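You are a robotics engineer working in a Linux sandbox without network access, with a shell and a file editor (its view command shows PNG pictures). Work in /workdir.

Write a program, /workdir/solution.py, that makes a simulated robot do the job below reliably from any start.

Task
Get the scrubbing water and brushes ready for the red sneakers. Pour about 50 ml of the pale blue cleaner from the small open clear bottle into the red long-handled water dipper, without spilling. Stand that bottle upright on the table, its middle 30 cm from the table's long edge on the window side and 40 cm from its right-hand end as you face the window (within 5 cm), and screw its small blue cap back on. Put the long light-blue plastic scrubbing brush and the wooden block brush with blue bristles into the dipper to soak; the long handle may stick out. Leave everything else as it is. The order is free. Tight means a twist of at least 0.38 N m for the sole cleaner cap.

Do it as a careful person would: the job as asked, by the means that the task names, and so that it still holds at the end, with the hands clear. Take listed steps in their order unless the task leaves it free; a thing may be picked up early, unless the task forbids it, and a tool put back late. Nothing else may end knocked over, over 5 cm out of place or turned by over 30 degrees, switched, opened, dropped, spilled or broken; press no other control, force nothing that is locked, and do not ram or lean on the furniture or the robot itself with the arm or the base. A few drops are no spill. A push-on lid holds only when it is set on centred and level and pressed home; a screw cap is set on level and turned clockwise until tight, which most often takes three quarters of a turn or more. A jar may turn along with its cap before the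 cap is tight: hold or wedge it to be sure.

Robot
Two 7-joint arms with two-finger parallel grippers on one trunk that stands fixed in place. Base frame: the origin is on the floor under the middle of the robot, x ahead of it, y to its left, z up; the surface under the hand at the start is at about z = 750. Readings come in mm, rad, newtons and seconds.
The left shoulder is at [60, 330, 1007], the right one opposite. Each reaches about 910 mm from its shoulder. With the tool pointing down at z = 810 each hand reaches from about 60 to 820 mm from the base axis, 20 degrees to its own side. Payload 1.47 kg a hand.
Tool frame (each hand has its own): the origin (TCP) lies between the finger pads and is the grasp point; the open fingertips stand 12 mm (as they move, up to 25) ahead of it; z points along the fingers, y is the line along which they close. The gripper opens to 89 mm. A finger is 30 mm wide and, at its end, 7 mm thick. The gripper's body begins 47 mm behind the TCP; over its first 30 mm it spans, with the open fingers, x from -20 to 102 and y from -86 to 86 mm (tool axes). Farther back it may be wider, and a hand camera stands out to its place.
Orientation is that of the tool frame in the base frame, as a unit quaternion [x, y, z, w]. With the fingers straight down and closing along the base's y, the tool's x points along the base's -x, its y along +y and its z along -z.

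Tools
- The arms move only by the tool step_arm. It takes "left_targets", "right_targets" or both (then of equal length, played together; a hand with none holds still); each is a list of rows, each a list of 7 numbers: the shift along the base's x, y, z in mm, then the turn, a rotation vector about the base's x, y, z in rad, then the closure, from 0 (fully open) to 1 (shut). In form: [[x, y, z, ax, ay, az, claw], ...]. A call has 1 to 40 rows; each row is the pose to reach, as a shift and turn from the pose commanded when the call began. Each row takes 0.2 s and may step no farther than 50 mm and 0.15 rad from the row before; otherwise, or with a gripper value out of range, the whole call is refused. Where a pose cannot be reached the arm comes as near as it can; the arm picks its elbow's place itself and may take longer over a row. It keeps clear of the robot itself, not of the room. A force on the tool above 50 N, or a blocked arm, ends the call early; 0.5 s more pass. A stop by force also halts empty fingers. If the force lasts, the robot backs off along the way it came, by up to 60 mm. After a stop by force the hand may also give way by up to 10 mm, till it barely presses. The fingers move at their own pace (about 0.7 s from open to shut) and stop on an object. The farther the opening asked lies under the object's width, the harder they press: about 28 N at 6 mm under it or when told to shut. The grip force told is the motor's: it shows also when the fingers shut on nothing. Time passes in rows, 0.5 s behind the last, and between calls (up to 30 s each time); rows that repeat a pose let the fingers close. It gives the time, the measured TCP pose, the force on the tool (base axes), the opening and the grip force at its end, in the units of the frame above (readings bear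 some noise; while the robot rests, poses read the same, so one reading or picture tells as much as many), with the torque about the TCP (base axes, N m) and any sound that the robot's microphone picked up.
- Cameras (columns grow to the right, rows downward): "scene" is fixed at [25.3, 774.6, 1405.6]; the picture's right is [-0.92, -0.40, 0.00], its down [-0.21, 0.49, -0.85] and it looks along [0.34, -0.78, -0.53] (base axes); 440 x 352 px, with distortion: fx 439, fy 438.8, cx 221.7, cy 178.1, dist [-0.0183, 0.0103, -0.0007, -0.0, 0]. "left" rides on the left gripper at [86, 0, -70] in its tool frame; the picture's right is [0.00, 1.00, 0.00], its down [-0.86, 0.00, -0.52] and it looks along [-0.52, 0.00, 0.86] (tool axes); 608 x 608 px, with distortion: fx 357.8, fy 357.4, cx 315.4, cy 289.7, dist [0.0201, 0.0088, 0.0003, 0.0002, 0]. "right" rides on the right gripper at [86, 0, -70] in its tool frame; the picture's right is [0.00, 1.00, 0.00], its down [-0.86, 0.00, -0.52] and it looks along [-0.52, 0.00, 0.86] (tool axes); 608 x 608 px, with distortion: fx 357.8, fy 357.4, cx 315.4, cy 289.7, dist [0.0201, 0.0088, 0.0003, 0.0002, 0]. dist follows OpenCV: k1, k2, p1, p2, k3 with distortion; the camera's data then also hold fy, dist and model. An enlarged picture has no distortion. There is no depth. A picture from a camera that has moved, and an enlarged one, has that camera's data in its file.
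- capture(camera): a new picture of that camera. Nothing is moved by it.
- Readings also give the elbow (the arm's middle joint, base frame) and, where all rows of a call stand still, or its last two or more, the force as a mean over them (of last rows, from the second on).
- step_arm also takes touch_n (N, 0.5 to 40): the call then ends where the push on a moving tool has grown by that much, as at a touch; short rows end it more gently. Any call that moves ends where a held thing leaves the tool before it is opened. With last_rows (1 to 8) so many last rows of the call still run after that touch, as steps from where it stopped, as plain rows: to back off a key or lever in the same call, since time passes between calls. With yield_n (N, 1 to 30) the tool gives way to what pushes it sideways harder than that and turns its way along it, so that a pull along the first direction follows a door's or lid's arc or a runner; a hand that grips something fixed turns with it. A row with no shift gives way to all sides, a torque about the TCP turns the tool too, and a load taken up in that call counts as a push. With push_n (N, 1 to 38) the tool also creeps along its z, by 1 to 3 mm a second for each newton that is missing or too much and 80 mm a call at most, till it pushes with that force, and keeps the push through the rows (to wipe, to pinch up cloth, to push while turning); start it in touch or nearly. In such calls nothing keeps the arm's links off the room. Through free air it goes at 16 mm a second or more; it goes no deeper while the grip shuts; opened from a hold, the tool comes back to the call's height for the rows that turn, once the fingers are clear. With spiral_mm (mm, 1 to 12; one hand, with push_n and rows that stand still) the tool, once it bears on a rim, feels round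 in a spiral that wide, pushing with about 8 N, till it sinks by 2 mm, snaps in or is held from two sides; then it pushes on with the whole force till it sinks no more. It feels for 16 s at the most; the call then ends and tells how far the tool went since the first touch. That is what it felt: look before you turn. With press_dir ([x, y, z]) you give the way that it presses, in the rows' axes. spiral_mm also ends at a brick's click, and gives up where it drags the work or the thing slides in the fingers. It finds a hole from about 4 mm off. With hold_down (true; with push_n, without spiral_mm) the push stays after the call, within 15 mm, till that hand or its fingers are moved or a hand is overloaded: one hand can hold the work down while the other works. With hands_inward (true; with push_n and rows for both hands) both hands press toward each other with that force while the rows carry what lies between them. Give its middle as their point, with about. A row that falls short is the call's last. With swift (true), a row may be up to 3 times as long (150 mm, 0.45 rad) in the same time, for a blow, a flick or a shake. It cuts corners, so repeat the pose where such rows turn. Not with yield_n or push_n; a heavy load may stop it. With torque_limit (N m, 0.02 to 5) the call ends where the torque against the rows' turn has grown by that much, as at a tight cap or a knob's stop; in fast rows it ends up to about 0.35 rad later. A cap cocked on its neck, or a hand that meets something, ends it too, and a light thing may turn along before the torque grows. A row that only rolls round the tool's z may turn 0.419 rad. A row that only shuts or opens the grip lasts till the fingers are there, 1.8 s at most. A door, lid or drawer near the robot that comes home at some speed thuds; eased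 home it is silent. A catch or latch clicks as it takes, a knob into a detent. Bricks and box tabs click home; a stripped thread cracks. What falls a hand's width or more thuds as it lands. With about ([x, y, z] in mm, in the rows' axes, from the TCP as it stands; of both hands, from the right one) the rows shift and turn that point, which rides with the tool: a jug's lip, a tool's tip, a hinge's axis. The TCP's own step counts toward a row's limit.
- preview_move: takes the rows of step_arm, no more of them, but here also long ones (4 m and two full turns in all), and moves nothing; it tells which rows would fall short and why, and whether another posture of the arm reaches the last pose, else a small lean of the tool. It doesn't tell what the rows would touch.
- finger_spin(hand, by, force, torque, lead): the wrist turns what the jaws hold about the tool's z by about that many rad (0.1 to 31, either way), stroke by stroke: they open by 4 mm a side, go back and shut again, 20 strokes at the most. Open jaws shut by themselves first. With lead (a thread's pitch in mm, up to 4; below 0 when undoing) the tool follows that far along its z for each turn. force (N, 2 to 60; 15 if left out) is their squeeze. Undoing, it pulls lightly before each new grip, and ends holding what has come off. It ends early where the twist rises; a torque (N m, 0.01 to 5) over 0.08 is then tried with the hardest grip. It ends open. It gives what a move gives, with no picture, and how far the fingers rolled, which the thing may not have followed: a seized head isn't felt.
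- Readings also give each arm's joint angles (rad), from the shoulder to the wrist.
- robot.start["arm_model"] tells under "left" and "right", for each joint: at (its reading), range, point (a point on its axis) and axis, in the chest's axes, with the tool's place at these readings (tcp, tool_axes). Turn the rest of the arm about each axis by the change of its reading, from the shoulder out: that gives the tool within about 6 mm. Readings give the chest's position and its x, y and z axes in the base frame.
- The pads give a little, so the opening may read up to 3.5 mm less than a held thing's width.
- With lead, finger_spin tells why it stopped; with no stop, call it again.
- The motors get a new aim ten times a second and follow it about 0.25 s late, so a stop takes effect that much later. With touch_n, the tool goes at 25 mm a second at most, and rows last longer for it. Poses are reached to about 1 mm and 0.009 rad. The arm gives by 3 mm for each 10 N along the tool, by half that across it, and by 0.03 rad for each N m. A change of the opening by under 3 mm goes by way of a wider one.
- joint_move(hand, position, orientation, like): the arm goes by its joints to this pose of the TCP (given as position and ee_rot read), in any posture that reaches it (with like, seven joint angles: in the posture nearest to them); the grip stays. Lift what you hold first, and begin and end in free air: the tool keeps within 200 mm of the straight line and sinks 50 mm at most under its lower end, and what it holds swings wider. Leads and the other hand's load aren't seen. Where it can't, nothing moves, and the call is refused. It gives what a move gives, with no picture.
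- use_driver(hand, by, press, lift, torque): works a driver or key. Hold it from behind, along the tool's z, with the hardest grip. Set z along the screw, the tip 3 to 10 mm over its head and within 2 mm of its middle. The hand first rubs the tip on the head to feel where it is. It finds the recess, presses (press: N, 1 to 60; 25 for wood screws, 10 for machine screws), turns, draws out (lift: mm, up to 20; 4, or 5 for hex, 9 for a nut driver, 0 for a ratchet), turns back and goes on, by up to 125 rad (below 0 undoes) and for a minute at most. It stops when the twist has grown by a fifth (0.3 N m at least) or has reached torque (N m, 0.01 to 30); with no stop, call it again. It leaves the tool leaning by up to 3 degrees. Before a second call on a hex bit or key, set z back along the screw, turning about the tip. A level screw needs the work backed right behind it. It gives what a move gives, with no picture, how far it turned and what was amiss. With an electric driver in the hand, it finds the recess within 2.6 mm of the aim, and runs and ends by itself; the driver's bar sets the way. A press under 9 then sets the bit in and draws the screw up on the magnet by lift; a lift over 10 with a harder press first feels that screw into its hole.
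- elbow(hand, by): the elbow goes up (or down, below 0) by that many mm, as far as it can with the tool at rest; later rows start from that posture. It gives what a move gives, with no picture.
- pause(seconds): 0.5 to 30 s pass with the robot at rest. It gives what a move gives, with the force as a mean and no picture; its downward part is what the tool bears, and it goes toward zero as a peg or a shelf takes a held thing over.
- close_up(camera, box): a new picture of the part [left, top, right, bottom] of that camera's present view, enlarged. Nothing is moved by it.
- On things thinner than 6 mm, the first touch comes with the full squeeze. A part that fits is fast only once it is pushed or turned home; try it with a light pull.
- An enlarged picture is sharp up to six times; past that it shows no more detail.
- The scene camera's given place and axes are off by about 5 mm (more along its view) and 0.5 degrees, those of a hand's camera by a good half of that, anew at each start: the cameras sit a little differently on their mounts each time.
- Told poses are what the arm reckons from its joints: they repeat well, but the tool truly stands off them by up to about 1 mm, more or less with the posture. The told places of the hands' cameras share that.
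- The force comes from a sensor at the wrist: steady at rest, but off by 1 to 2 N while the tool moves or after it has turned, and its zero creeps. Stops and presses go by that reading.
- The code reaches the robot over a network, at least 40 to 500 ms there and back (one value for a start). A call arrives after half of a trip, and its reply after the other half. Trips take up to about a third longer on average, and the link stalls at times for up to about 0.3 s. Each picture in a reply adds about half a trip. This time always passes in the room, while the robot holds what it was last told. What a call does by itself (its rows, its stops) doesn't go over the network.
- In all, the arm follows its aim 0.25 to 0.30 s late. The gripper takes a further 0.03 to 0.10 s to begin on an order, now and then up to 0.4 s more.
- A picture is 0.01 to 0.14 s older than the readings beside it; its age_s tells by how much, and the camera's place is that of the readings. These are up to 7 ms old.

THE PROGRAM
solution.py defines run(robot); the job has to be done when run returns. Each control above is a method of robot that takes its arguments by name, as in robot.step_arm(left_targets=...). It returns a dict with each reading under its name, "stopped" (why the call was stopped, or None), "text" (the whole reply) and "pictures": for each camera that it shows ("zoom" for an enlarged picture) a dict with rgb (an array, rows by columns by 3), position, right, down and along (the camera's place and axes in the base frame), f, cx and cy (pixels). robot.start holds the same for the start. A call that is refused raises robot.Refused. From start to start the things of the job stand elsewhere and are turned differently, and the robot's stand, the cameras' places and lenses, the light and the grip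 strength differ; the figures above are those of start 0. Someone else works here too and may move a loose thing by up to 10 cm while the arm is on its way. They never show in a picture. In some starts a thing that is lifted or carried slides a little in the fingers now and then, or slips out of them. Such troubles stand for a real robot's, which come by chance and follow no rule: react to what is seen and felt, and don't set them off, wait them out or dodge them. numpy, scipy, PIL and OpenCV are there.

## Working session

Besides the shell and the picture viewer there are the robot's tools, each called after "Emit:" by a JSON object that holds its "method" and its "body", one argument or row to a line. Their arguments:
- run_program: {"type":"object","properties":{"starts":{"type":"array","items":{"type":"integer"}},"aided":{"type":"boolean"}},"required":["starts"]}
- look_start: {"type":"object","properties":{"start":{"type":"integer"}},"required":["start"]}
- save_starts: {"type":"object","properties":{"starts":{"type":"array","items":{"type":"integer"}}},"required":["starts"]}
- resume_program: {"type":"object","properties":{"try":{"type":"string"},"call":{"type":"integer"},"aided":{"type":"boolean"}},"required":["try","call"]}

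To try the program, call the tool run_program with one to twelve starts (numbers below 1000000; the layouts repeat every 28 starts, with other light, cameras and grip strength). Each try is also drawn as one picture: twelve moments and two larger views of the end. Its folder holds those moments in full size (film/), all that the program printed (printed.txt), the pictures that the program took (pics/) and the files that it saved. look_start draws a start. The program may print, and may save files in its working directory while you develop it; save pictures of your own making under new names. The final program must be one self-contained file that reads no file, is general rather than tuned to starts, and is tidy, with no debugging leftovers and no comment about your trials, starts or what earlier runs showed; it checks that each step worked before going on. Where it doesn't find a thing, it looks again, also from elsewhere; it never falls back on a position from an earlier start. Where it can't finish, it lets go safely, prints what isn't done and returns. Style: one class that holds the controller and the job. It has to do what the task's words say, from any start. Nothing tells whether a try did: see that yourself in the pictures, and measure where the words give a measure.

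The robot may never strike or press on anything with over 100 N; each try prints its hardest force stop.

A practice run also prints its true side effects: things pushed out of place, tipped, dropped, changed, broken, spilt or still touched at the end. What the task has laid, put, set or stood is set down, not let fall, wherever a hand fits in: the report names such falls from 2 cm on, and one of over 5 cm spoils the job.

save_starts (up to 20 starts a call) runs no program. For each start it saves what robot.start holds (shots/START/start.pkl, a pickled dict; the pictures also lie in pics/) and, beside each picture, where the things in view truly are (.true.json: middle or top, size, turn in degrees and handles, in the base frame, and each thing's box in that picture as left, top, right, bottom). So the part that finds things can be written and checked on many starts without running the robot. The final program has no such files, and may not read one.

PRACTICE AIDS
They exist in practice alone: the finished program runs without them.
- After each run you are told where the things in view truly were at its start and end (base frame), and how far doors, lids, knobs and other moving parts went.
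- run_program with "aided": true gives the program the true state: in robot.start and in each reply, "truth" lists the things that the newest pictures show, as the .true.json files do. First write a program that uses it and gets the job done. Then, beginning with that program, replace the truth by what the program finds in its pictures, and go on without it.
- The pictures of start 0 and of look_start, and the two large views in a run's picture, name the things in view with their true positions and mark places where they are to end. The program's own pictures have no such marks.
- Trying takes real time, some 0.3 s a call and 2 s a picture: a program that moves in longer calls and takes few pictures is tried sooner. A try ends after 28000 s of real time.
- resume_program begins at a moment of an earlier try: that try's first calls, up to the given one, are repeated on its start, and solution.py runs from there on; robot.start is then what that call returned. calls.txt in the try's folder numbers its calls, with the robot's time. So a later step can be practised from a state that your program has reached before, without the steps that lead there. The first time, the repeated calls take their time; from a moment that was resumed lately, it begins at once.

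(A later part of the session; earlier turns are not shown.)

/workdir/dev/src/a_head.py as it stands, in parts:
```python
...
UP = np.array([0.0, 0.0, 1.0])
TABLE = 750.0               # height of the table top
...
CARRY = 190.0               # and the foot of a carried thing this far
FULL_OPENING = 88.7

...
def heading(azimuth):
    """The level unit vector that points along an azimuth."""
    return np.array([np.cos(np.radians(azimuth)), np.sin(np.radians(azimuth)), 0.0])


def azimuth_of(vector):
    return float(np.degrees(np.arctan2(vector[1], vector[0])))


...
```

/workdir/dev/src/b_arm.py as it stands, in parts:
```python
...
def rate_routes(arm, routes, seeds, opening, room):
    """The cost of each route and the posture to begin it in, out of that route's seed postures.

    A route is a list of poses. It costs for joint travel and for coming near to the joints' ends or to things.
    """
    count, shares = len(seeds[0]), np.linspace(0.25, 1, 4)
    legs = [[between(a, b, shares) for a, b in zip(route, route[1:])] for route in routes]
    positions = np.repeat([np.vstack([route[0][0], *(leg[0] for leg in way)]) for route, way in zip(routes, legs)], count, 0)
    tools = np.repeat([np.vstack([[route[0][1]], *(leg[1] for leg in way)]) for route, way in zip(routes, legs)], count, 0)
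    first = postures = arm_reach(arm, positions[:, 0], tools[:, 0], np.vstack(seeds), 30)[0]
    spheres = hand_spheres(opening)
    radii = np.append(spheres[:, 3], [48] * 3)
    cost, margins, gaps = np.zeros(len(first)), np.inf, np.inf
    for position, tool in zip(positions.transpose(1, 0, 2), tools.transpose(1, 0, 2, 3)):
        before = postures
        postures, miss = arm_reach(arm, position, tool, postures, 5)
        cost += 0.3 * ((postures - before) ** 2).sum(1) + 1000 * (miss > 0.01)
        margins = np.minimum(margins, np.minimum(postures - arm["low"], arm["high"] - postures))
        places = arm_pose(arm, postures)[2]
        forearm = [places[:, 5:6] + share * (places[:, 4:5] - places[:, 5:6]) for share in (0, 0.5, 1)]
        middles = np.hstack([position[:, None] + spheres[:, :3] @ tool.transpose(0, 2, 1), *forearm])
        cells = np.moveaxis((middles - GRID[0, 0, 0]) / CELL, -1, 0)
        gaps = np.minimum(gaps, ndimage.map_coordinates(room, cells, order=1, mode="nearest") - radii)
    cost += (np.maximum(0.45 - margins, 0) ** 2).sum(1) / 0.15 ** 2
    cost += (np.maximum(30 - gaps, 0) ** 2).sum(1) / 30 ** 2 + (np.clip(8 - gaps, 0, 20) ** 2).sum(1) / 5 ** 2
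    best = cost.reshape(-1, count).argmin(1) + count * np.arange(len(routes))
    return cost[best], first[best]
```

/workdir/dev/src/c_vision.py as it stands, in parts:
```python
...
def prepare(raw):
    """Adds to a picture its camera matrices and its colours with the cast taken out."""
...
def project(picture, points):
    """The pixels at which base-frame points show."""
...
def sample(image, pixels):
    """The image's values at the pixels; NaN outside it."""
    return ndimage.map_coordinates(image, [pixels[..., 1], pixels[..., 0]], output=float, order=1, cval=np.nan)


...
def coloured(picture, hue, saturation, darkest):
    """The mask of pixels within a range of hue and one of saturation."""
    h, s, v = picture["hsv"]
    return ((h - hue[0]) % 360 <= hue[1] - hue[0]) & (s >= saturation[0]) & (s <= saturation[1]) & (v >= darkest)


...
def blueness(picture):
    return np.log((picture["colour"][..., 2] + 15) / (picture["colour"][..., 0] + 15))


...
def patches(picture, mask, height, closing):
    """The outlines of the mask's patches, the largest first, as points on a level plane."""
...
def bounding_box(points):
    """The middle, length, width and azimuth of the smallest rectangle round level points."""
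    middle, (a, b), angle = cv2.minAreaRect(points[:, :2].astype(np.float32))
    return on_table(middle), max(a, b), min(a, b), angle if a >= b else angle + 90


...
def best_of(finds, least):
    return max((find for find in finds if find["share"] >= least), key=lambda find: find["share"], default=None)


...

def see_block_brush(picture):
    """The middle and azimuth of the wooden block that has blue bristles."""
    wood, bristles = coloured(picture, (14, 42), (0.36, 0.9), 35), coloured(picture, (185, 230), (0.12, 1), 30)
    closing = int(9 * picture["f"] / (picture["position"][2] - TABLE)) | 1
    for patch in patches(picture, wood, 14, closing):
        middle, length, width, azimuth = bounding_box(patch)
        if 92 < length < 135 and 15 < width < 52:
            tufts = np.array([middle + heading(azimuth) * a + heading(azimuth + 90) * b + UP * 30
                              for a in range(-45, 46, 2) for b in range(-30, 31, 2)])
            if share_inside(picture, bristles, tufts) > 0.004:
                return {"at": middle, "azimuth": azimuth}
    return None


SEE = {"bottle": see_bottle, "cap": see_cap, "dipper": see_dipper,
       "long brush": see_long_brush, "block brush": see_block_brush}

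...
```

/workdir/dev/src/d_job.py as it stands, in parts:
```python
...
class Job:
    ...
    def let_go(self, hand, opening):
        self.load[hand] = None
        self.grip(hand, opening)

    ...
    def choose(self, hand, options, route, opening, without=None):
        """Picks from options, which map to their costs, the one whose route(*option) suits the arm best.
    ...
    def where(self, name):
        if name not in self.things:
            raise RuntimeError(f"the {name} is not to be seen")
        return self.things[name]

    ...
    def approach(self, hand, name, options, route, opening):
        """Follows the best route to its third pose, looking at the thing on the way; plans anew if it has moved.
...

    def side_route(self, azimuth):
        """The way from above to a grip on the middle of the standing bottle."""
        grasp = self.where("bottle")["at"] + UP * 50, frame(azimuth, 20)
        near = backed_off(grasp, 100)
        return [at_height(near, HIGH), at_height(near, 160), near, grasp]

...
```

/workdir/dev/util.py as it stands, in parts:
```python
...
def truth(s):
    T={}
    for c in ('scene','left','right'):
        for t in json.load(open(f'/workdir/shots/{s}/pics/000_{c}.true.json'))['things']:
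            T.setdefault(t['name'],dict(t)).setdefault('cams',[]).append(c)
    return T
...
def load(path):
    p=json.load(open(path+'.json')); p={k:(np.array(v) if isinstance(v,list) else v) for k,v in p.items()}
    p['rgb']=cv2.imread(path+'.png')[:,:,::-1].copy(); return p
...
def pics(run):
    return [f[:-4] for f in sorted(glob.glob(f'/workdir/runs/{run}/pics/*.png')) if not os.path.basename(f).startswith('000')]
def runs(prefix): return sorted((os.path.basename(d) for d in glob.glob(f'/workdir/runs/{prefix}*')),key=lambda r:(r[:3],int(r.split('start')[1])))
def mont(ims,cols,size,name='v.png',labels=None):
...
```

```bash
        near = backed_off(grasp, 100)
        return [at_height(near, HIGH), at_height(near, 160), near, grasp]

    def measure(self, picture):
        level = see_level(picture, self.where("bottle")["at"])
        if level is None:
            raise RuntimeError("the cleaner's level does not show")
        return bottle_volume(level)

    def pour(self, hand, keep):
        """Tilts the held bottle over the dipper until it keeps that many millilitres."""
        def tilted(azimuth, tilt):
            return self.tool_for(self.load[hand]["seat"], *self.pouring_pose(self.where("dipper")["at"], azimuth, tilt))

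        def route(azimuth):
            return [tilted(azimuth, tilt) for tilt in (0, 25, 50, 70, final + 4, 50, 0)]

        final, present = tilt_to_keep(keep), azimuth_of(self.pose(hand)[1][:, 2])
        dry = tilt_to_keep(self.full_volume) - 14
        options = {(present + swing,): abs(swing) / 100 for swing in range(-90, 91, 10)}
        for _ in range(4):
            azimuth, = self.choose(hand, options, route, SIZE["bottle"][1], without="bottle")
            self.check_seat(hand)
            if self.still_there("dipper", self.look(self.other(hand))):
                self.move(hand, *(tilted(azimuth, tilt) for tilt in np.linspace(0, dry, 14)))
                if self.still_there("dipper", self.look(self.other(hand))):
                    break
                self.move(hand, raised(self.pose(hand), 60))
        else:
            raise RuntimeError("the dipper does not stay in one place")
        self.check_seat(hand)
        self.move(hand, *(tilted(azimuth, tilt) for tilt in np.linspace(dry, final - 4, 13)))
        self.check_seat(hand)
        tilts = [*np.linspace(final - 3, final, 4), *[final] * 18, *np.linspace(final - 3, 0, 15)]
        self.move(hand, *(tilted(azimuth, tilt) for tilt in tilts))

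    def stand_bottle(self, hand):
        """Stands the held bottle at its place, lets go, and backs off to where its level can be seen."""
        def standing(azimuth):
            return self.tool_for(self.load[hand]["seat"], self.goal, turned(UP, azimuth))

        def route(azimuth):
            away = backed_off(standing(azimuth), 100)
            return [raised(standing(azimuth), CARRY), standing(azimuth), away, at_height(away, HIGH)]

        present = azimuth_of(self.load[hand]["from"][1][:, 2])
        azimuth, = self.choose(hand, {(present + swing,): abs(swing) / 30 for swing in range(-60, 61, 10)},
                               route, FULL_OPENING, without="bottle")
        self.move(hand, raised(standing(azimuth), 40), stride=30)
        self.check_seat(hand)
        self.set_down(hand, standing(azimuth))
        self.things["bottle"] = {"at": on_table(self.held_pose(hand)[0])}
        self.stood_at = self.things["bottle"]["at"]
        self.let_go(hand, FULL_OPENING)
        self.move(hand, self.side_route(azimuth)[2], stride=25)
        return azimuth

    def pour_cleaner(self):
        """Pours the dose and stands the bottle at its place; reads the level there and adds what is missing."""
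        def route(azimuth, swing):
            way = self.side_route(azimuth)
            seat = way[-1][1].T @ (self.where("bottle")["at"] - way[-1][0]), way[-1][1].T @ turned(UP, azimuth)
            pouring = [self.pouring_pose(self.where("dipper")["at"], azimuth + swing, tilt) for tilt in (0, 50, 92)]
            return way + [raised(way[-1], CARRY)] + [self.tool_for(seat, *pose) for pose in pouring]

        if self.goal is None:
            raise RuntimeError("the table's edges are not to be seen")
        hand = self.nearer_hand(self.goal)
        self.still_there("dipper", self.watch_dipper(self.other(hand)))
        options = {(azimuth, swing): abs(swing) / 100 for azimuth in range(-130, 131, 10) for swing in (-50, -25, 0, 25, 50)}
        (azimuth, _), picture = self.approach(hand, "bottle", options, route, FULL_OPENING)
        shortfall = 0.0
        for attempt in range(5):
            volume = self.measure(picture)
            self.full_volume = self.full_volume or volume
            missing = DOSE_ML - (self.full_volume - volume)
            if missing < 5 and apart(self.where("bottle")["at"], self.goal) < 20:
                print(f"Poured about {DOSE_ML - missing:.0f} ml; the bottle stands at its place.")
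                return
            grasp = self.side_route(azimuth)[-1]
            self.move(hand, grasp, stride=20)
            self.take(hand, "bottle", (39, 48), (on_table(self.pose(hand)[0]), turned(UP, azimuth)))
            self.check_seat(hand)
            self.move(hand, raised(grasp, CARRY), stride=25)
            if missing >= 5:
                shortfall += min(missing, 10) / 2 if attempt else 0
                self.pour(hand, self.full_volume - DOSE_ML - shortfall)
            azimuth = self.stand_bottle(hand)
            picture = self.look(hand)
            if not self.still_there("bottle", picture):
                raise RuntimeError("the bottle is not where it was stood")
        raise RuntimeError("too little cleaner comes out")

    # ------------------------------------------------------------ the cap

    def pick_cap(self, hand):
        """Picks up the cap, pinching it from two sides first so that it sits on the tool's axis."""
        height = 1.5 + fingertip_lead(SIZE["cap"][1])

        def route(azimuth, swing):
            first, second = ((self.where("cap")["at"] + UP * height, frame(a, 90)) for a in (azimuth + swing, azimuth))
            return [at_height(first, HIGH), at_height(first, 170), at_height(first, 75), first, second, at_height(second, HIGH)]

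        options = {(azimuth, swing): abs(azimuth) / 60 + (0 if swing else 15)
                   for azimuth in range(-150, 151, 15) for swing in (-90, 0, 90)}
        (azimuth, swing), _ = self.approach(hand, "cap", options, route, 52)
        *_, first, second, top = route(azimuth, swing)
        self.move(hand, first, stride=15)
        if swing:
            self.grip(hand, SIZE["cap"][1] - 3)
            self.grip(hand, 46)
            self.move(hand, second, turn=8)
        self.take(hand, "cap", (26, 33), (on_table(self.pose(hand)[0]), turned(UP, azimuth)))
        self.check_seat(hand)
        self.move(hand, top)
        del self.things["cap"]

    def hold_bottle(self, hand):
        """Grips the standing bottle from the side, camera below, leaving room over it for the other hand."""
        def route(azimuth):
            foot = self.where("bottle")["at"]
            foot = self.stood_at if apart(foot, self.stood_at) < 8 else foot
            grasp = foot + UP * 74 - heading(azimuth) * 8, frame(azimuth, 27, camera_below=True)
            near = backed_off(grasp, 80)
            return [at_height(near, HIGH), at_height(near, 200), near, grasp]

        outward = azimuth_of(self.where("bottle")["at"] - self.arms[hand]["links"][0])
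        options = {(outward + swing,): abs(abs(swing) - 20) / 10 for swing in range(-40, 41, 5) if abs(swing) > 10}
        (azimuth,), _ = self.approach(hand, "bottle", options, route, 75)
        self.move(hand, route(azimuth)[-1], stride=15)
        self.move(hand, route(azimuth)[-1])
        self.take(hand, "bottle", (39, 48), (on_table(self.pose(hand)[0]) + heading(azimuth) * 8, turned(UP, azimuth)))
        return azimuth

    def seat_cap(self, hand, foot, azimuth):
        """Sets the held cap level on the neck, feeling for it if the cap lands on the rim."""
        def seated():
            return self.tool_for(self.load[hand]["seat"], foot + UP * CAP_SEAT, turned(UP, azimuth))

        self.move(hand, at_height(seated(), HIGH), raised(seated(), 40))
        self.check_seat(hand)
        self.move(hand, raised(seated(), 13), stride=15)
        self.move(hand, raised(seated(), -3), stride=1.5, touch_n=3)
        if self.held_pose(hand)[0][2] > TABLE + CAP_SEAT + 3.5:
            self.step(hand, self.rows(hand, [self.pose(hand)] * 3), push_n=8, spiral_mm=5)
        if self.held_pose(hand)[0][2] > TABLE + CAP_SEAT + 3.5:
            raise RuntimeError("the cap does not go over the neck")

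    def screw_cap(self, hand, foot, azimuth):
        """Turns the seated cap clockwise in quarter turns about that azimuth until it is tight."""
        height, total = self.pose(hand)[0][2], 0.0
        for _ in range(12):
            start = self.pose(hand)
            tight = self.move(hand, (start[0], frame(azimuth - 45, 90)), turn=4.5, push_n=4, torque_limit=TIGHT_NM + 0.1)
            total += angle_between(start[1], self.pose(hand)[1])
            if tight:
                print(f"The cap is tight after {total:.0f} degrees.")
                return
            position = np.append(foot[:2], height - total / 90)
            self.let_go(hand, 40)
            self.move(hand, (position, frame(azimuth + 45, 90)), turn=8)
            self.take(hand, "cap", (26, 33), (position, np.eye(3)))
        raise RuntimeError("the cap does not get tight")

    def close_bottle(self):
        hand = self.nearer_hand(self.goal)
        holder = self.other(hand)
        self.pick_cap(hand)
        aside = self.goal + np.array([-60, -200 if hand == "right" else 200, HIGH + 20])
        self.move(hand, (aside, frame(0, 90)))
        azimuth = self.hold_bottle(holder)
        foot = on_table(self.held_pose(holder)[0])
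        self.seat_cap(hand, foot, azimuth + 45)
        self.screw_cap(hand, foot, azimuth)
        self.let_go(hand, 55)
        self.move(hand, raised(self.pose(hand), 60))
        self.look(hand)
        self.move(hand, at_height(self.pose(hand), HIGH), (aside, frame(0, 90)))
        self.let_go(holder, 75)
        self.move(holder, backed_off(self.pose(holder), 80), stride=20)
        self.look(holder)
        self.rest(holder)
        self.rest(hand)

    # ------------------------------------------------------------ the brushes

    def soak_block_brush(self):
        name = "block brush"
        hand = self.nearer_hand(self.where(name)["at"])

        def route(flip, pitch, shift):
            brush = self.where(name)
            axes = frame(brush["azimuth"] + flip, pitch)
            grasp = brush["at"] + heading(brush["azimuth"]) * shift + UP * 18 - axes[:, 2] * 14, axes
            return [at_height(grasp, HIGH), at_height(grasp, 190), at_height(grasp, 110), grasp, raised(grasp, CARRY)]

        def floating(azimuth):
            foot = self.where("dipper")["at"] + heading(azimuth + 90) * 12 + UP * 56
            return self.tool_for(self.load[hand]["seat"], foot, turned(UP, azimuth))

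        options = {(flip, pitch, shift): abs(pitch - 90) / 3 + abs(shift) / 4
                   for flip in (0, 180) for pitch in (75, 90, 105) for shift in (-20, 0, 20)}
        option, _ = self.approach(hand, name, options, route, 56)
        *_, grasp, lifted = route(*option)
        self.move(hand, grasp, stride=15)
        brush = self.things.pop(name)
        self.take(hand, name, (24, 48), (brush["at"], turned(UP, brush["azimuth"] + option[0])))
        self.move(hand, lifted, stride=30)
        outward = azimuth_of(self.where("dipper")["at"] - self.arms[hand]["links"][0])
        azimuth, = self.choose(hand, {(outward + swing,): abs(swing) / 10 for swing in range(-30, 31, 15)},
                               lambda azimuth: [raised(floating(azimuth), CARRY - 56), raised(floating(azimuth), 70)], 44)
        self.look(hand)
        self.move(hand, raised(floating(azimuth), 70), stride=30)
        self.move(hand, floating(azimuth), stride=5, touch_n=3)
        self.let_go(hand, self.load[hand]["width"] + 10)
        self.rise(hand)
        self.look(hand)

    def soak_long_brush(self):
        name = "long brush"
        hand = self.nearer_hand(self.where(name)["at"])

        def route(pitch, back):
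            brush = self.where(name)
            axes = frame(brush["azimuth"], pitch)
            tips = brush["at"] - heading(brush["azimuth"]) * back + UP * (1.5 + 15 * abs(np.cos(np.radians(pitch))))
            grasp = tips - axes[:, 2] * fingertip_lead(22), axes
            return [at_height(grasp, HIGH), at_height(grasp, 210), at_height(grasp, 150), grasp, raised(grasp, CARRY)]

        def dipped(azimuth):
            tip = self.where("dipper")["at"] + heading(azimuth) * 38 + heading(azimuth - 90) * 16 + UP * 12
            return self.tool_for(self.load[hand]["seat"], tip, turned(UP, azimuth) @ turned([0, 1, 0], 46))

        options = {(pitch, back): abs(pitch - 70) / 3 + abs(back - 20) / 4 for pitch in (70, 80, 90) for back in (5, 20, 35)}
        option, _ = self.approach(hand, name, options, route, 46)
        *_, grasp, lifted = route(*option)
        self.move(hand, raised(grasp, 40))
        self.move(hand, grasp, stride=12)
        brush = self.things.pop(name)
        tip = brush["at"] + heading(brush["azimuth"]) * SIZE[name][0] / 2
        self.take(hand, name, (12, 30), (tip, turned(UP, brush["azimuth"])))
        self.move(hand, lifted, stride=30)
        outward = azimuth_of(self.where("dipper")["at"] - self.arms[hand]["links"][0])
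        azimuth, = self.choose(hand, {(outward + swing,): abs(swing) / 10 for swing in range(-30, 31, 15)},
                               lambda azimuth: [raised(dipped(azimuth), CARRY - 20), raised(dipped(azimuth), 40)], 35)
        self.look(hand)
        self.move(hand, raised(dipped(azimuth), 70), stride=25)
        self.move(hand, dipped(azimuth), stride=5, touch_n=3)
        self.let_go(hand, 36)
        self.move(hand, raised(backed_off(self.pose(hand), 80), 90), stride=25)
        self.look(hand)
        self.watch_dipper(hand)

    def run(self):
        self.survey(SEE, [self.with_hand(hand, self.state["pictures"][hand]) for hand in LOOKOUTS])
        for step in (self.pour_cleaner, self.close_bottle, self.soak_block_brush, self.soak_long_brush):
            step()


def run(robot):
    Job(robot).run()
E
cat > dbg.py <<'E'


# ---- development only
import json as _json, time as _time, traceback as _tb
_N={'sole cleaner bottle':'bottle','sole cleaner cap':'cap','red water dipper':'dipper','blue scrubbing brush':'long','blue-bristled block brush':'block'}
_LOG=open('trace.txt','w'); _T={}; _PICS=[]
def _log(*a): _LOG.write(' '.join(str(x) for x in a)+'\n'); _LOG.flush()
def _r(v,n=1): return np.round(np.asarray(v,float),n).tolist()
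class _Spy:
    def __init__(s,r): s.r=r; s.start=r.start; s.Refused=r.Refused; s.n=0; s.note(r.start)
    def note(s,o):
        for t in o.get('truth',[]):
            k=_N.get(t['name'],t['name']); p=_T.get(k)
            if 'centre' in t and (k in _N.values() or p) and (not p or np.abs(np.subtract(t['centre'],p['centre'])).max()>(0.5 if k in _N.values() else 3) or t.get('tilt')!=p.get('tilt')): _log('      TRUE',k,t['centre'],'yaw',t.get('yaw'),'tilt',t.get('tilt'),t.get('foot_top_z'))
            _T[k]=t
    def __getattr__(s,name):
        def f(**k):
            import sys
            who=[fr.name for fr in _tb.extract_stack() if fr.name not in('f','g','run','step','<lambda>')][-3:]
            try: o=getattr(s.r,name)(**k)
            except s.r.Refused as e: _log('REFUSED',name,who,e); raise
            s.n+=1
            h=k.get('hand') or k.get('camera') or ('left' if 'left_targets' in k else 'right')
            extra=[l for l in o['text'].split('\n') if l.strip() and not l.startswith(('left_','right_','chest','t:','left joints','right joints','stopped'))]
            if name in('capture','close_up'):
                _log(s.n,'pic',len(_PICS),h,'/'.join(who)); s.note(o); _PICS.append({k:v for k,v in _T.items() if k in _N.values()})
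            elif name=='preview_move': _log(s.n,'preview',o['text'][:200].replace('\n',' '))
            else: _log(s.n,o['t'],'/'.join(who),h[0],o[h+'_position'],'F',o[h+'_ft_force'],'Tz',o[h+'_ft_torque'][2],'w',o[h+'_width'],o[h+'_finger_force'],'q',_r(o[h+'_joint angles']),('STOP '+o['stopped'][:110]) if o['stopped'] else '',str(extra)[:300] if extra else '')
            return o
        return f
def _wrap(name,show,obj=None):
    f=getattr(obj,name) if obj else globals()[name]
    def g(*a,**k):
        t=_time.process_time(); o=f(*a,**k); _log('    ',name,show(o,*a),'(%.1fs)'%(_time.process_time()-t)); return o
    setattr(obj,name,g) if obj else globals().__setitem__(name,g)
def _th(t): return t and {k:_r(v,2 if k=='share' else 1) for k,v in t.items()}
_wrap('see_slide',lambda o,*a:(a[1],_r(o[0]),_r(o[1],2)))
_wrap('see_level',lambda o,*a:o)
_wrap('rate_routes',lambda o,*a:(_r(np.sort(o[0])[:4]),_r(o[1][o[0].argmin()])))
_wrap('choose',lambda o,*a:_r(o),Job)
_wrap('still_there',lambda o,s,n,*a:(n,o,_th(s.things.get(n))),Job)
_wrap('survey',lambda o,s,*a:({n:_th(t) for n,t in s.things.items()},s.goal is not None and _r(s.goal)),Job)
_run=run
def run(robot):
    try: _run(_Spy(robot))
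    except Exception: _log(_tb.format_exc()); print(_tb.format_exc()[-300:])
    _json.dump(_PICS,open('log.json','w'))
E
cat > build.sh <<'E'
cd /workdir/dev; cat src/*.py > main.py
if [ "$1" = dbg ]; then cat main.py dbg.py $2 > ../solution.py; fi
if [ "$1" = final ]; then cp main.py ../solution.py; fi
E
sh build.sh dbg; cat > fake.py <<'E'
# kinematic stand-in for the robot: perfect moves, truth for vision; tests planning only
import sys,time; from util import *; import main as M
from scipy.spatial.transform import Rotation as Rot
np.set_printoptions(precision=1,suppress=True)
class Fake:
    class Refused(Exception): pass
    def __init__(s,k): s.start=start(k); s.s=dict(s.start,stopped=None); s.arms={h:M.read_arm(s.start,h) for h in('left','right')}; s.w=44
    def set(s,h,p,R,q=None):
        q,e=M.arm_reach(s.arms[h],p[None],R[None],np.array([s.s[h+'_joint angles'] if q is None else q]),8)
        if e[0]>0.01: print('   MISS',h,p,q)
        s.s={**s.s,h+'_position':p,h+'_ee_rot':Rot.from_matrix(R).as_quat(),h+'_joint angles':q[0]}
    def joint_move(s,hand,position,orientation,like): s.set(hand,np.array(position),Rot.from_quat(orientation).as_matrix(),like); return s.s
    def step_arm(s,**k):
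        h='left' if 'left_targets' in k else 'right'; p=np.array(s.s[h+'_position']); R=Rot.from_quat(s.s[h+'_ee_rot']).as_matrix(); rows=k[h+'_targets']; assert len(rows)<=40
        if 'touch_n' in k: rows=rows[:-4]
        for r in rows: s.set(h,p+r[:3],Rot.from_rotvec(r[3:6]).as_matrix()@R); s.s[h+'_width']=max(88.7*(1-r[6]),s.w)
        return dict(s.s,stopped='asked' if 'touch_n' in k or 'torque_limit' in k else None)
    def preview_move(s,**k): return {'text':'every row is in reach'}
for r in runs(sys.argv[1]):
    k=int(r.split('start')[1]); F=Fake(k); J=M.Job(F); L=pics(r)
    F.capture=lambda camera:{'pictures':{camera:load(L.pop(0) if len(L)>1 else L[0])}}
    J.survey(['bottle'],[J.with_hand(h,F.start['pictures'][h]) for h in M.LOOKOUTS]); print(r,{n:t['at'][:2] for n,t in J.things.items()},J.goal)
    J.things.setdefault('block brush',{'at':M.on_table(truth(k)['blue-bristled block brush']['centre']),'azimuth':90})
    ch=J.choose; rr=M.rate_routes; last=[]
    def rate(*a): o=rr(*a); last[:]=[np.sort(o[0])[:3]]; return o
    M.rate_routes=rate
    def choose(h,o,route,*a,**kw):
        t=time.time(); c=ch(h,o,route,*a,**kw)
        if len(o)>3: print('  ',route.__qualname__.split('.')[1],np.array(c),last[0],np.array(J.state[h+'_joint angles']),'%.1fs'%(time.time()-t))
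        return c
    J.choose=choose; J.still_there=lambda *a:True; J.check_seat=lambda h:None; V=[100,50]; J.measure=lambda p:V.pop(0); tk=J.take
    def take(h,n,w,p): F.w=sum(w)/2; tk(h,n,w,p)
    J.take=take; J.seat_cap=lambda *a:None
    for st in (J.pour_cleaner,J.close_bottle,J.soak_block_brush,J.soak_long_brush): st()
    M.rate_routes=rr
E
python3 fake.py 010 2>&1 | grep -v "^Poured\|^The cap"
```

```text
010_start1 {'bottle': array([ 505.6, -139.7]), 'cap': array([ 466. , -231.5]), 'dipper': array([352.8,  16.8]), 'long brush': array([336. , 197.5]), 'block brush': array([244.2, 121. ])} [ 604.3 -216.6  750. ]
   pour_cleaner [130   0] [0.3 0.3 0.3] [-0.2  0.8  0.1  0.9  0.9  2.2 -2.1] 1.4s
   pour [130.] [0.4 0.4 0.5] [ 0.1  0.3  0.1  2.   1.   1.7 -2.4] 0.2s
   stand_bottle [110.] [ 1.9  5.7 86.2] [-0.2  0.7 -0.   1.3  1.   1.9 -2.2] 0.1s
   pick_cap [-15 -90] [0.1 0.1 0.1] [ 0.3 -0.2 -0.   2.  -0.   1.4  2.1] 0.5s
   hold_bottle [-20.1] [0.2 1.4 3.3] [-1.7 -0.7  2.5  1.2  2.6 -0.6  1.1] 0.1s
   soak_block_brush [ 0 90  0] [5.1 6.5 6.7] [ 0.7 -0.7  0.1  2.4  0.1  1.5  2.4] 0.2s
   soak_block_brush [-47.] [1.4 1.4 1.5] [ 0.9 -0.1 -0.1  2.2 -0.   1.1 -0. ] 0.2s
   soak_long_brush [80 20] [0.9 1.  1. ] [ 0.5 -0.6  0.1  2.3 -0.1  1.5  1.8] 0.1s
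   soak_long_brush [-47.] [0.4 0.4 0.5] [ 0.8  0.2 -0.   1.5  0.   2.   0. ] 0.2s
010_start2 {'bottle': array([639.1, -82. ]), 'cap': array([ 518.1, -181. ]), 'dipper': array([405.8,  68.9]), 'long brush': array([385.4, 248.6]), 'block brush': array([303.7, 178. ])} [ 654.4 -166.6  750. ]
   pour_cleaner [80 25] [1.  1.1 1.2] [-0.   0.3 -0.1  1.8  1.3  1.4 -2. ] 1.2s
   pour [100.] [0.5 0.5 0.5] [ 0.2  0.   0.1  2.3  1.4  1.2 -2.3] 0.2s
   stand_bottle [60.] [0.2 0.4 2.2] [ 0.2  0.2 -0.2  2.   1.7  1.  -2.2] 0.2s
   pick_cap [-15 -90] [0.1 0.1 0.1] [ 0.4  0.  -0.1  1.8  0.   1.4  2.1] 0.5s
   hold_bottle [-19.9] [0. 0. 0.] [ 0.3  0.3  0.5  1.8 -1.6  0.5 -1.4] 0.1s
   soak_block_brush [180  90 -20] [18.2 18.2 23. ] [ 0.5 -0.6  0.1  2.3  0.   1.4 -1.2] 0.2s
   soak_block_brush [-37.1] [1.1 1.1 1.2] [ 0.5 -0.1  0.1  2.1  0.   1.1 -0. ] 0.1s
   soak_long_brush [80 20] [0.3 0.6 0.6] [ 0.4 -0.5  0.1  2.2 -0.1  1.4  1.6] 0.1s
   soak_long_brush [-37.1] [0.3 0.4 0.4] [0.7 0.3 0.  1.5 0.  2.  0. ] 0.2s
010_start4 {'bottle': array([638.6, -60.7]), 'cap': array([ 520.2, -176.2]), 'dipper': array([408.7,  66.1]), 'long brush': array([390. , 247.3])} [ 655.3 -165.7  750. ]
   pour_cleaner [70 50] [2.1 2.8 7.6] [ 0.1  0.1 -0.1  2.1  1.4  1.1 -2. ] 1.2s
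   pour [100.] [0.6 0.6 0.6] [ 0.3  0.   0.   2.3  1.4  1.2 -2.3] 0.2s
   stand_bottle [50.] [0.5 3.6 3.7] [ 0.3  0.2 -0.2  2.1  1.9  0.8 -2.2] 0.1s
   pick_cap [-30 -90] [0.1 0.1 0.1] [ 0.5  0.  -0.1  1.8  0.   1.4  2.4] 0.5s
   hold_bottle [-19.8] [0. 0. 0.] [ 0.3  0.3  0.5  1.8 -1.6  0.5 -1.4] 0.1s
   soak_block_brush [180  75  20] [120.2 133.9 136.6] [ 0.2 -0.8  0.1  2.5  0.3  1.4 -1.3] 0.2s
   soak_block_brush [-37.1] [8.2 8.4 8.6] [ 0.4 -0.4  0.2  2.5  0.1  0.8 -0.1] 0.1s
   soak_long_brush [80 20] [0.2 0.3 0.4] [ 0.3 -0.5  0.1  2.2 -0.1  1.4  1.6] 0.1s
   soak_long_brush [-37.1] [0.3 0.4 0.4] [0.6 0.3 0.  1.5 0.  2.  0. ] 0.1s
010_start6 {'bottle': array([ 570.6, -187.9]), 'cap': array([ 469.8, -277.2]), 'dipper': array([356.4, -35.5]), 'long brush': array([336.8, 147.1]), 'block brush': array([259.8,  79.1])} [ 604.9 -264.7  750. ]
   pour_cleaner [70 25] [0.6 0.6 1.3] [ 0.1 -0.1 -0.4  2.2  1.3  1.4 -2.1] 1.2s
   pour [90.] [0.4 0.5 0.5] [-0.  -0.4  0.   2.7  1.3  1.3 -2.3] 0.2s
   stand_bottle [50.] [ 2.3  4.5 22.1] [ 0.   0.  -0.2  2.3  1.7  1.  -2.3] 0.2s
   pick_cap [-15 -90] [0.1 0.1 0.1] [ 0.2 -0.2 -0.   2.  -0.   1.4  2. ] 0.5s
   hold_bottle [-27.5] [3.3 7.5 7.5] [-1.8 -0.8  2.6  1.   2.7 -0.5  0.9] 0.1s
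   soak_block_brush [ 0 90 20] [8.  9.1 9.7] [ 0.7 -0.6  0.1  2.3  0.1  1.4  2.5] 0.2s
   soak_block_brush [-51.] [1.5 1.5 1.6] [ 1.   0.1 -0.1  1.9  0.   1.1 -0. ] 0.2s
   soak_long_brush [80 20] [0.2 0.2 0.4] [ 0.5 -0.4  0.2  2.2 -0.1  1.4  1.9] 0.2s
   soak_long_brush [-51.] [0.4 0.5 0.6] [0.9 0.4 0.  1.3 0.  2.1 0. ] 0.2s
010_start7 {'bottle': array([ 554.3, -193.6]), 'cap': array([ 471.2, -279.6]), 'dipper': array([355.5, -38.6]), 'long brush': array([333.8, 146. ]), 'block brush': array([246.3,  73.1])} [ 607.7 -265.6  750. ]
   pour_cleaner [120   0] [0.4 0.4 0.6] [-0.3  0.9  0.1  0.7  0.9  2.2 -2. ] 1.1s
   pour [120.] [0.4 0.4 0.5] [-0.   0.1  0.1  2.2  1.   1.7 -2.4] 0.2s
   stand_bottle [60.] [  0.2   6.  111.3] [ 0.1  0.1 -0.3  2.2  1.5  1.2 -2.2] 0.2s
   pick_cap [-15 -90] [0.1 0.1 0.1] [ 0.1 -0.2 -0.   2.  -0.   1.4  2. ] 0.5s
   hold_bottle [-27.4] [2.9 7.7 7.7] [-1.8 -0.8  2.6  1.   2.7 -0.5  0.9] 0.1s
   soak_block_brush [ 0 90  0] [4.  4.6 5.3] [ 0.7 -0.6  0.2  2.3  0.1  1.4  2.5] 0.2s
   soak_block_brush [-51.3] [1.5 1.5 1.6] [ 1.   0.  -0.2  2.   0.   1.1 -0. ] 0.2s
   soak_long_brush [80 20] [0.1 0.2 0.2] [ 0.5 -0.4  0.2  2.2 -0.1  1.4  1.9] 0.1s
   soak_long_brush [-51.3] [0.4 0.5 0.6] [0.9 0.4 0.  1.2 0.  2.1 0. ] 0.2s
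010_start8 {'bottle': array([ 539.8, -195.6]), 'cap': array([ 469. , -279.3]), 'dipper': array([358., -36.]), 'long brush': array([336.9, 147.5]), 'block brush': array([246.9,  71.3])} [ 602.  -268.3  750. ]
   pour_cleaner [80 25] [0.5 0.5 1.1] [-0.2  0.  -0.2  2.1  1.2  1.6 -2.2] 1.1s
   pour [90.] [0.4 0.4 0.4] [-0.1 -0.4  0.1  2.7  1.3  1.3 -2.3] 0.2s
   stand_bottle [50.] [ 1.2  3.7 18.4] [ 0.   0.  -0.2  2.3  1.7  1.  -2.3] 0.2s
   pick_cap [-15 -90] [0.1 0.1 0.1] [ 0.1 -0.2 -0.   2.  -0.   1.4  2. ] 0.5s
   hold_bottle [-62.8] [1.  3.7 6.2] [ 0.2  0.8  1.   1.1  2.5 -0.4 -0.1] 0.1s
   soak_block_brush [ 0 90  0] [3.8 4.1 4.2] [ 0.7 -0.6  0.2  2.3  0.1  1.4  2.4] 0.2s
   soak_block_brush [-50.8] [1.4 1.5 1.6] [ 1.   0.  -0.2  2.   0.   1.1 -0. ] 0.2s
   soak_long_brush [80 20] [0.5 0.5 0.7] [ 0.5 -0.4  0.2  2.2 -0.1  1.4  1.9] 0.1s
   soak_long_brush [-50.8] [0.4 0.5 0.6] [0.9 0.4 0.  1.2 0.  2.1 0. ] 0.2s
```

```bash
cd /workdir/dev; cat > t.py <<'E'
from util import *; import main as M
rows=[]
for i in (3,12,4):
  a=[];b=[]
  for r in runs('010'):
    s=int(r.split('start')[1]); c=np.array(truth(s)['blue-bristled block brush']['centre'])
    p=M.prepare(load(pics(r)[i])); u,v=M.project(p,c).astype(int); sl=np.s_[max(v-55,0):v+55,max(u-55,0):u+55]
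    wood=M.coloured(p,(14,42),(0.36,0.9),35); br=M.coloured(p,(185,230),(0.12,1),30); w2=M.coloured(p,(5,45),(0.22,0.9),35)
    a+=[p['rgb'][sl]*1.5,np.dstack([wood,w2,br])[sl]*255]
  rows+=a
mont(rows,12,160)
E
python3 t.py
```

```text
(no output)
```

View /workdir/dev/v.png

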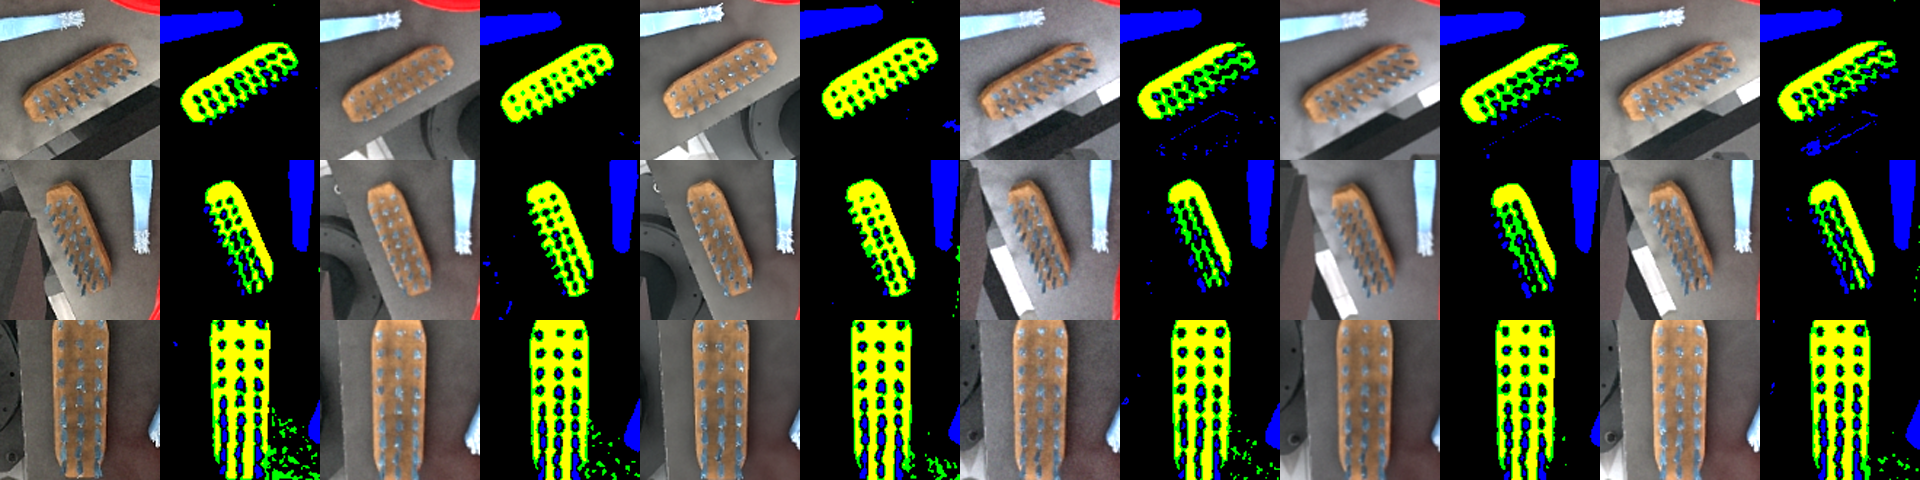

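```bash
cd /workdir/dev; cat > ed.py <<'E'
def sub(f,*pairs):
    s=open('/workdir/dev/src/'+f).read()
    for a,b in zip(pairs[::2],pairs[1::2]):
        assert s.count(a)==1,(s.count(a),a); s=s.replace(a,b)
    open('/workdir/dev/src/'+f,'w').write(s)
def block(f,a,b,new):
    s=open('/workdir/dev/src/'+f).read(); i=s.index(a); j=s.index(b,i+1) if b else len(s)
    open('/workdir/dev/src/'+f,'w').write(s[:i]+new+s[j:])
E
python3 - <<'E'
from ed import *
block('c_vision.py','def see_block_brush','SEE = ','''def see_block_brush(picture):
    """The middle and azimuth of the wooden block that is dotted with blue bristles."""
    closing = int(9 * picture["f"] / (picture["position"][2] - TABLE)) | 1
    finds = []
    for patch in patches(picture, coloured(picture, (12, 40), (0.3, 0.9), 35), 14, closing):
        middle, length, width, azimuth = bounding_box(patch)
        if 92 < length < 135 and 15 < width < 52:
            top = np.array([middle + heading(azimuth) * along + heading(azimuth + 90) * across + UP * 20
                            for along in range(-40, 41) for across in range(-12, 13)])
            wood, tufts = np.percentile(np.nan_to_num(sample(blueness(picture), project(picture, top))), [15, 95])
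            if wood < -0.2 and tufts > -0.2:
                finds.append({"at": middle, "azimuth": azimuth, "share": 1 - (abs(length - 112) + abs(width - 35)) / 50})
    return best_of(finds, 0.3)


''')
sub('b_arm.py','cost, margins, gaps = np.zeros(len(first)), np.inf, np.inf','cost, margins, gaps = 2 * first[:, 2] ** 2 + 3 * (first[:, 5] < 0), np.inf, np.inf')
sub('d_job.py','''        options = {(azimuth, swing): abs(swing) / 100 for azimuth in range(-130, 131, 10) for swing in (-50, -25, 0, 25, 50)}
        (azimuth, _), picture = self.approach(hand, "bottle", options, route, FULL_OPENING)''','''        options = {(azimuth, swing): cost + abs(swing) / 100 for swing in (-50, -25, 0, 25, 50)
                   for (azimuth,), cost in self.side_options(hand, self.where("bottle")["at"], 32).items()}
        (azimuth, _), picture = self.approach(hand, "bottle", options, route, BOTTLE_OPENING)''',
'''        present = azimuth_of(self.load[hand]["from"][1][:, 2])
        azimuth, = self.choose(hand, {(present + swing,): abs(swing) / 30 for swing in range(-60, 61, 10)},
                               route, FULL_OPENING, without="bottle")''','''        azimuth, = self.choose(hand, self.side_options(hand, self.goal, 32), route, BOTTLE_OPENING, without="bottle")''',
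'self.let_go(hand, FULL_OPENING)','self.let_go(hand, BOTTLE_OPENING)',
'''    def side_route(''','''    def side_options(self, hand, place, best):
        """Azimuths for a grip from the side, and their costs: the wrist needs some angle off the arm's own line."""
        outward = azimuth_of(place - self.arms[hand]["links"][0])
        return {(outward + side * swing,): abs(swing - best) / 6 for side in (-1, 1) for swing in range(best - 8, 90, 8)}

    def side_route(''',
'''        outward = azimuth_of(self.where("bottle")["at"] - self.arms[hand]["links"][0])
        options = {(outward + swing,): abs(abs(swing) - 20) / 10 for swing in range(-40, 41, 5) if abs(swing) > 10}
        (azimuth,), _ = self.approach(hand, "bottle", options, route, 75)''','''        options = self.side_options(hand, self.where("bottle")["at"], 22)
        (azimuth,), _ = self.approach(hand, "bottle", options, route, BOTTLE_OPENING)''','self.let_go(holder, 75)','self.let_go(holder, BOTTLE_OPENING)')
sub('a_head.py','FULL_OPENING = 88.7','FULL_OPENING, BOTTLE_OPENING = 88.7, 72.0')
E
sh build.sh dbg; python3 tv.py 010 block; python3 fake.py 010 2>&1 | grep -v "^Poured\|^The cap\|soak\|pick_cap\|^010"
```

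```text
block brush
start1: [2 -1,8 0.56 0d][3 -2,1 0.88 -0d][4 0,1 0.86 0d][5 0,-0 0.84 0d][6 0,-0 0.86 0d][12 1,0 0.89 1d]
start2: [2 3,11 0.53 -0d][3 -1,4 0.95 -0d][4 0,-4 0.94 -0d][5 -1,-2 0.93 -0d][6 2,0 0.93 1d][12 0,-2 0.90 0d]
start4: [2 2,9 0.53 0d][3 2,-1 0.88 0d][4 1,0 0.86 0d][5 1,-0 0.84 -0d][6 3,-0 0.85 2d][12 2,-1 0.85 1d]
start6: [2 5,8 0.56 0d][3 1,2 0.92 -1d][4 1,-3 0.93 -0d][5 -0,-2 0.91 -0d][6 2,0 0.89 -0d][11 352,86 0.58 -19d][12 4,2 0.94 0d]
start7: [2 -1,3 0.56 0d][3 -2,-1 0.91 0d][4 4,-2 0.88 0d][5 4,-2 0.83 0d][6 6,-3 0.88 3d][12 7,-3 0.91 2d]
start8: [2 2,5 0.59 0d][3 1,1 0.90 0d][4 0,-2 0.89 -0d][5 0,-2 0.87 0d][6 2,-2 0.87 1d][12 4,-1 0.88 1d]
s/pic 0.09198496586237198
   pour_cleaner [79.1 25. ] [1.  1.  1.7] [-0.1 -0.1 -0.2  2.3  1.2  1.5 -2.1] 0.8s
   pour [99.1] [0.5 0.5 0.5] [ 0.1 -0.2  0.1  2.6  1.3  1.3 -2.3] 0.2s
   stand_bottle [51.8] [0.5 0.8 2.2] [ 0.3  0.  -0.3  2.3  1.7  0.9 -2.3] 0.2s
   hold_bottle [-59.1] [ 1.6 18.2 19.9] [0.4 0.3 0.5 1.8 1.5 0.1 1.4] 0.2s
   pour_cleaner [71.2 25. ] [1.3 1.3 1.5] [ 0.1  0.1 -0.1  2.   1.4  1.2 -2. ] 0.8s
   pour [101.2] [0.5 0.5 0.5] [ 0.2  0.   0.1  2.3  1.4  1.3 -2.3] 0.2s
   stand_bottle [47.4] [0.2 0.5 0.6] [ 0.3  0.2 -0.2  2.1  1.9  0.7 -2.3] 0.1s
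   hold_bottle [-17.9] [0.5 0.6 0.8] [ 0.3  0.3  0.5  1.8 -1.6  0.5 -1.4] 0.2s
   pour_cleaner [73. 25.] [ 5.7  5.9 16.4] [ 0.1  0.1 -0.1  2.   1.4  1.2 -2. ] 0.8s
   pour [103.] [0.6 0.6 0.6] [ 0.2  0.1  0.1  2.3  1.3  1.3 -2.3] 0.2s
   stand_bottle [47.4] [0.4 0.6 2.7] [ 0.3  0.2 -0.2  2.1  1.9  0.7 -2.3] 0.2s
   hold_bottle [-17.8] [0.4 0.6 0.7] [ 0.3  0.3  0.5  1.8 -1.6  0.5 -1.4] 0.2s
   pour_cleaner [63.6 25. ] [0.6 0.6 1.1] [-0.2 -0.2 -0.2  2.3  1.3  1.3 -2.1] 0.9s
   pour [93.6] [0.4 0.5 0.5] [-0.  -0.3  0.   2.7  1.3  1.4 -2.3] 0.2s
   stand_bottle [46.8] [1.1 3.7 9.4] [ 0.1  0.  -0.2  2.3  1.7  0.9 -2.3] 0.2s
   hold_bottle [-61.5] [ 9.  17.9 21.6] [0.5 0.4 0.4 1.7 1.3 0.1 1.6] 0.2s
   pour_cleaner [63.4 25. ] [0.5 0.5 0.8] [-0.2 -0.2 -0.1  2.4  1.3  1.3 -2.1] 0.8s
   pour [93.4] [0.5 0.5 0.5] [-0.  -0.3  0.   2.7  1.3  1.4 -2.3] 0.2s
   stand_bottle [46.7] [0.2 0.5 1. ] [ 0.1  0.  -0.2  2.3  1.7  0.9 -2.3] 0.2s
   hold_bottle [-61.4] [ 9.2 20.5 21.4] [0.5 0.4 0.4 1.7 1.3 0.1 1.6] 0.2s
   pour_cleaner [71.7 25. ] [0.6 0.6 1.1] [-0.2 -0.1 -0.2  2.3  1.2  1.4 -2.1] 0.8s
   pour [91.7] [0.4 0.4 0.4] [-0.  -0.4  0.1  2.7  1.3  1.4 -2.3] 0.2s
   stand_bottle [46.5] [1.1 1.2 5.9] [ 0.1  0.  -0.2  2.3  1.7  0.9 -2.3] 0.2s
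   hold_bottle [-61.8] [ 1.2 19.8 20.1] [0.5 0.4 0.4 1.7 1.3 0.1 1.6] 0.2s
```

```bash
cd /workdir/dev; python3 -c "
from util import *
print({s:tuple(int(v) for v in (np.array(truth(s)['red water dipper']['centre'])-[368,-41,812])[:2]) for s in range(28)})"
```

```text
{0: (0, 0), 1: (-50, 0), 2: (0, 50), 3: (-50, 50), 4: (0, 50), 5: (0, 50), 6: (-50, -50), 7: (-50, -50), 8: (-50, -50), 9: (0, 0), 10: (-50, 50), 11: (-50, -50), 12: (0, -50), 13: (-50, 50), 14: (-50, 0), 15: (-50, -50), 16: (-50, 0), 17: (-50, 0), 18: (0, 0), 19: (-50, 0), 20: (-50, 0), 21: (-50, 50), 22: (0, -50), 23: (-50, -50), 24: (-50, 0), 25: (50, 0), 26: (-50, 0), 27: (-50, 0)}
```

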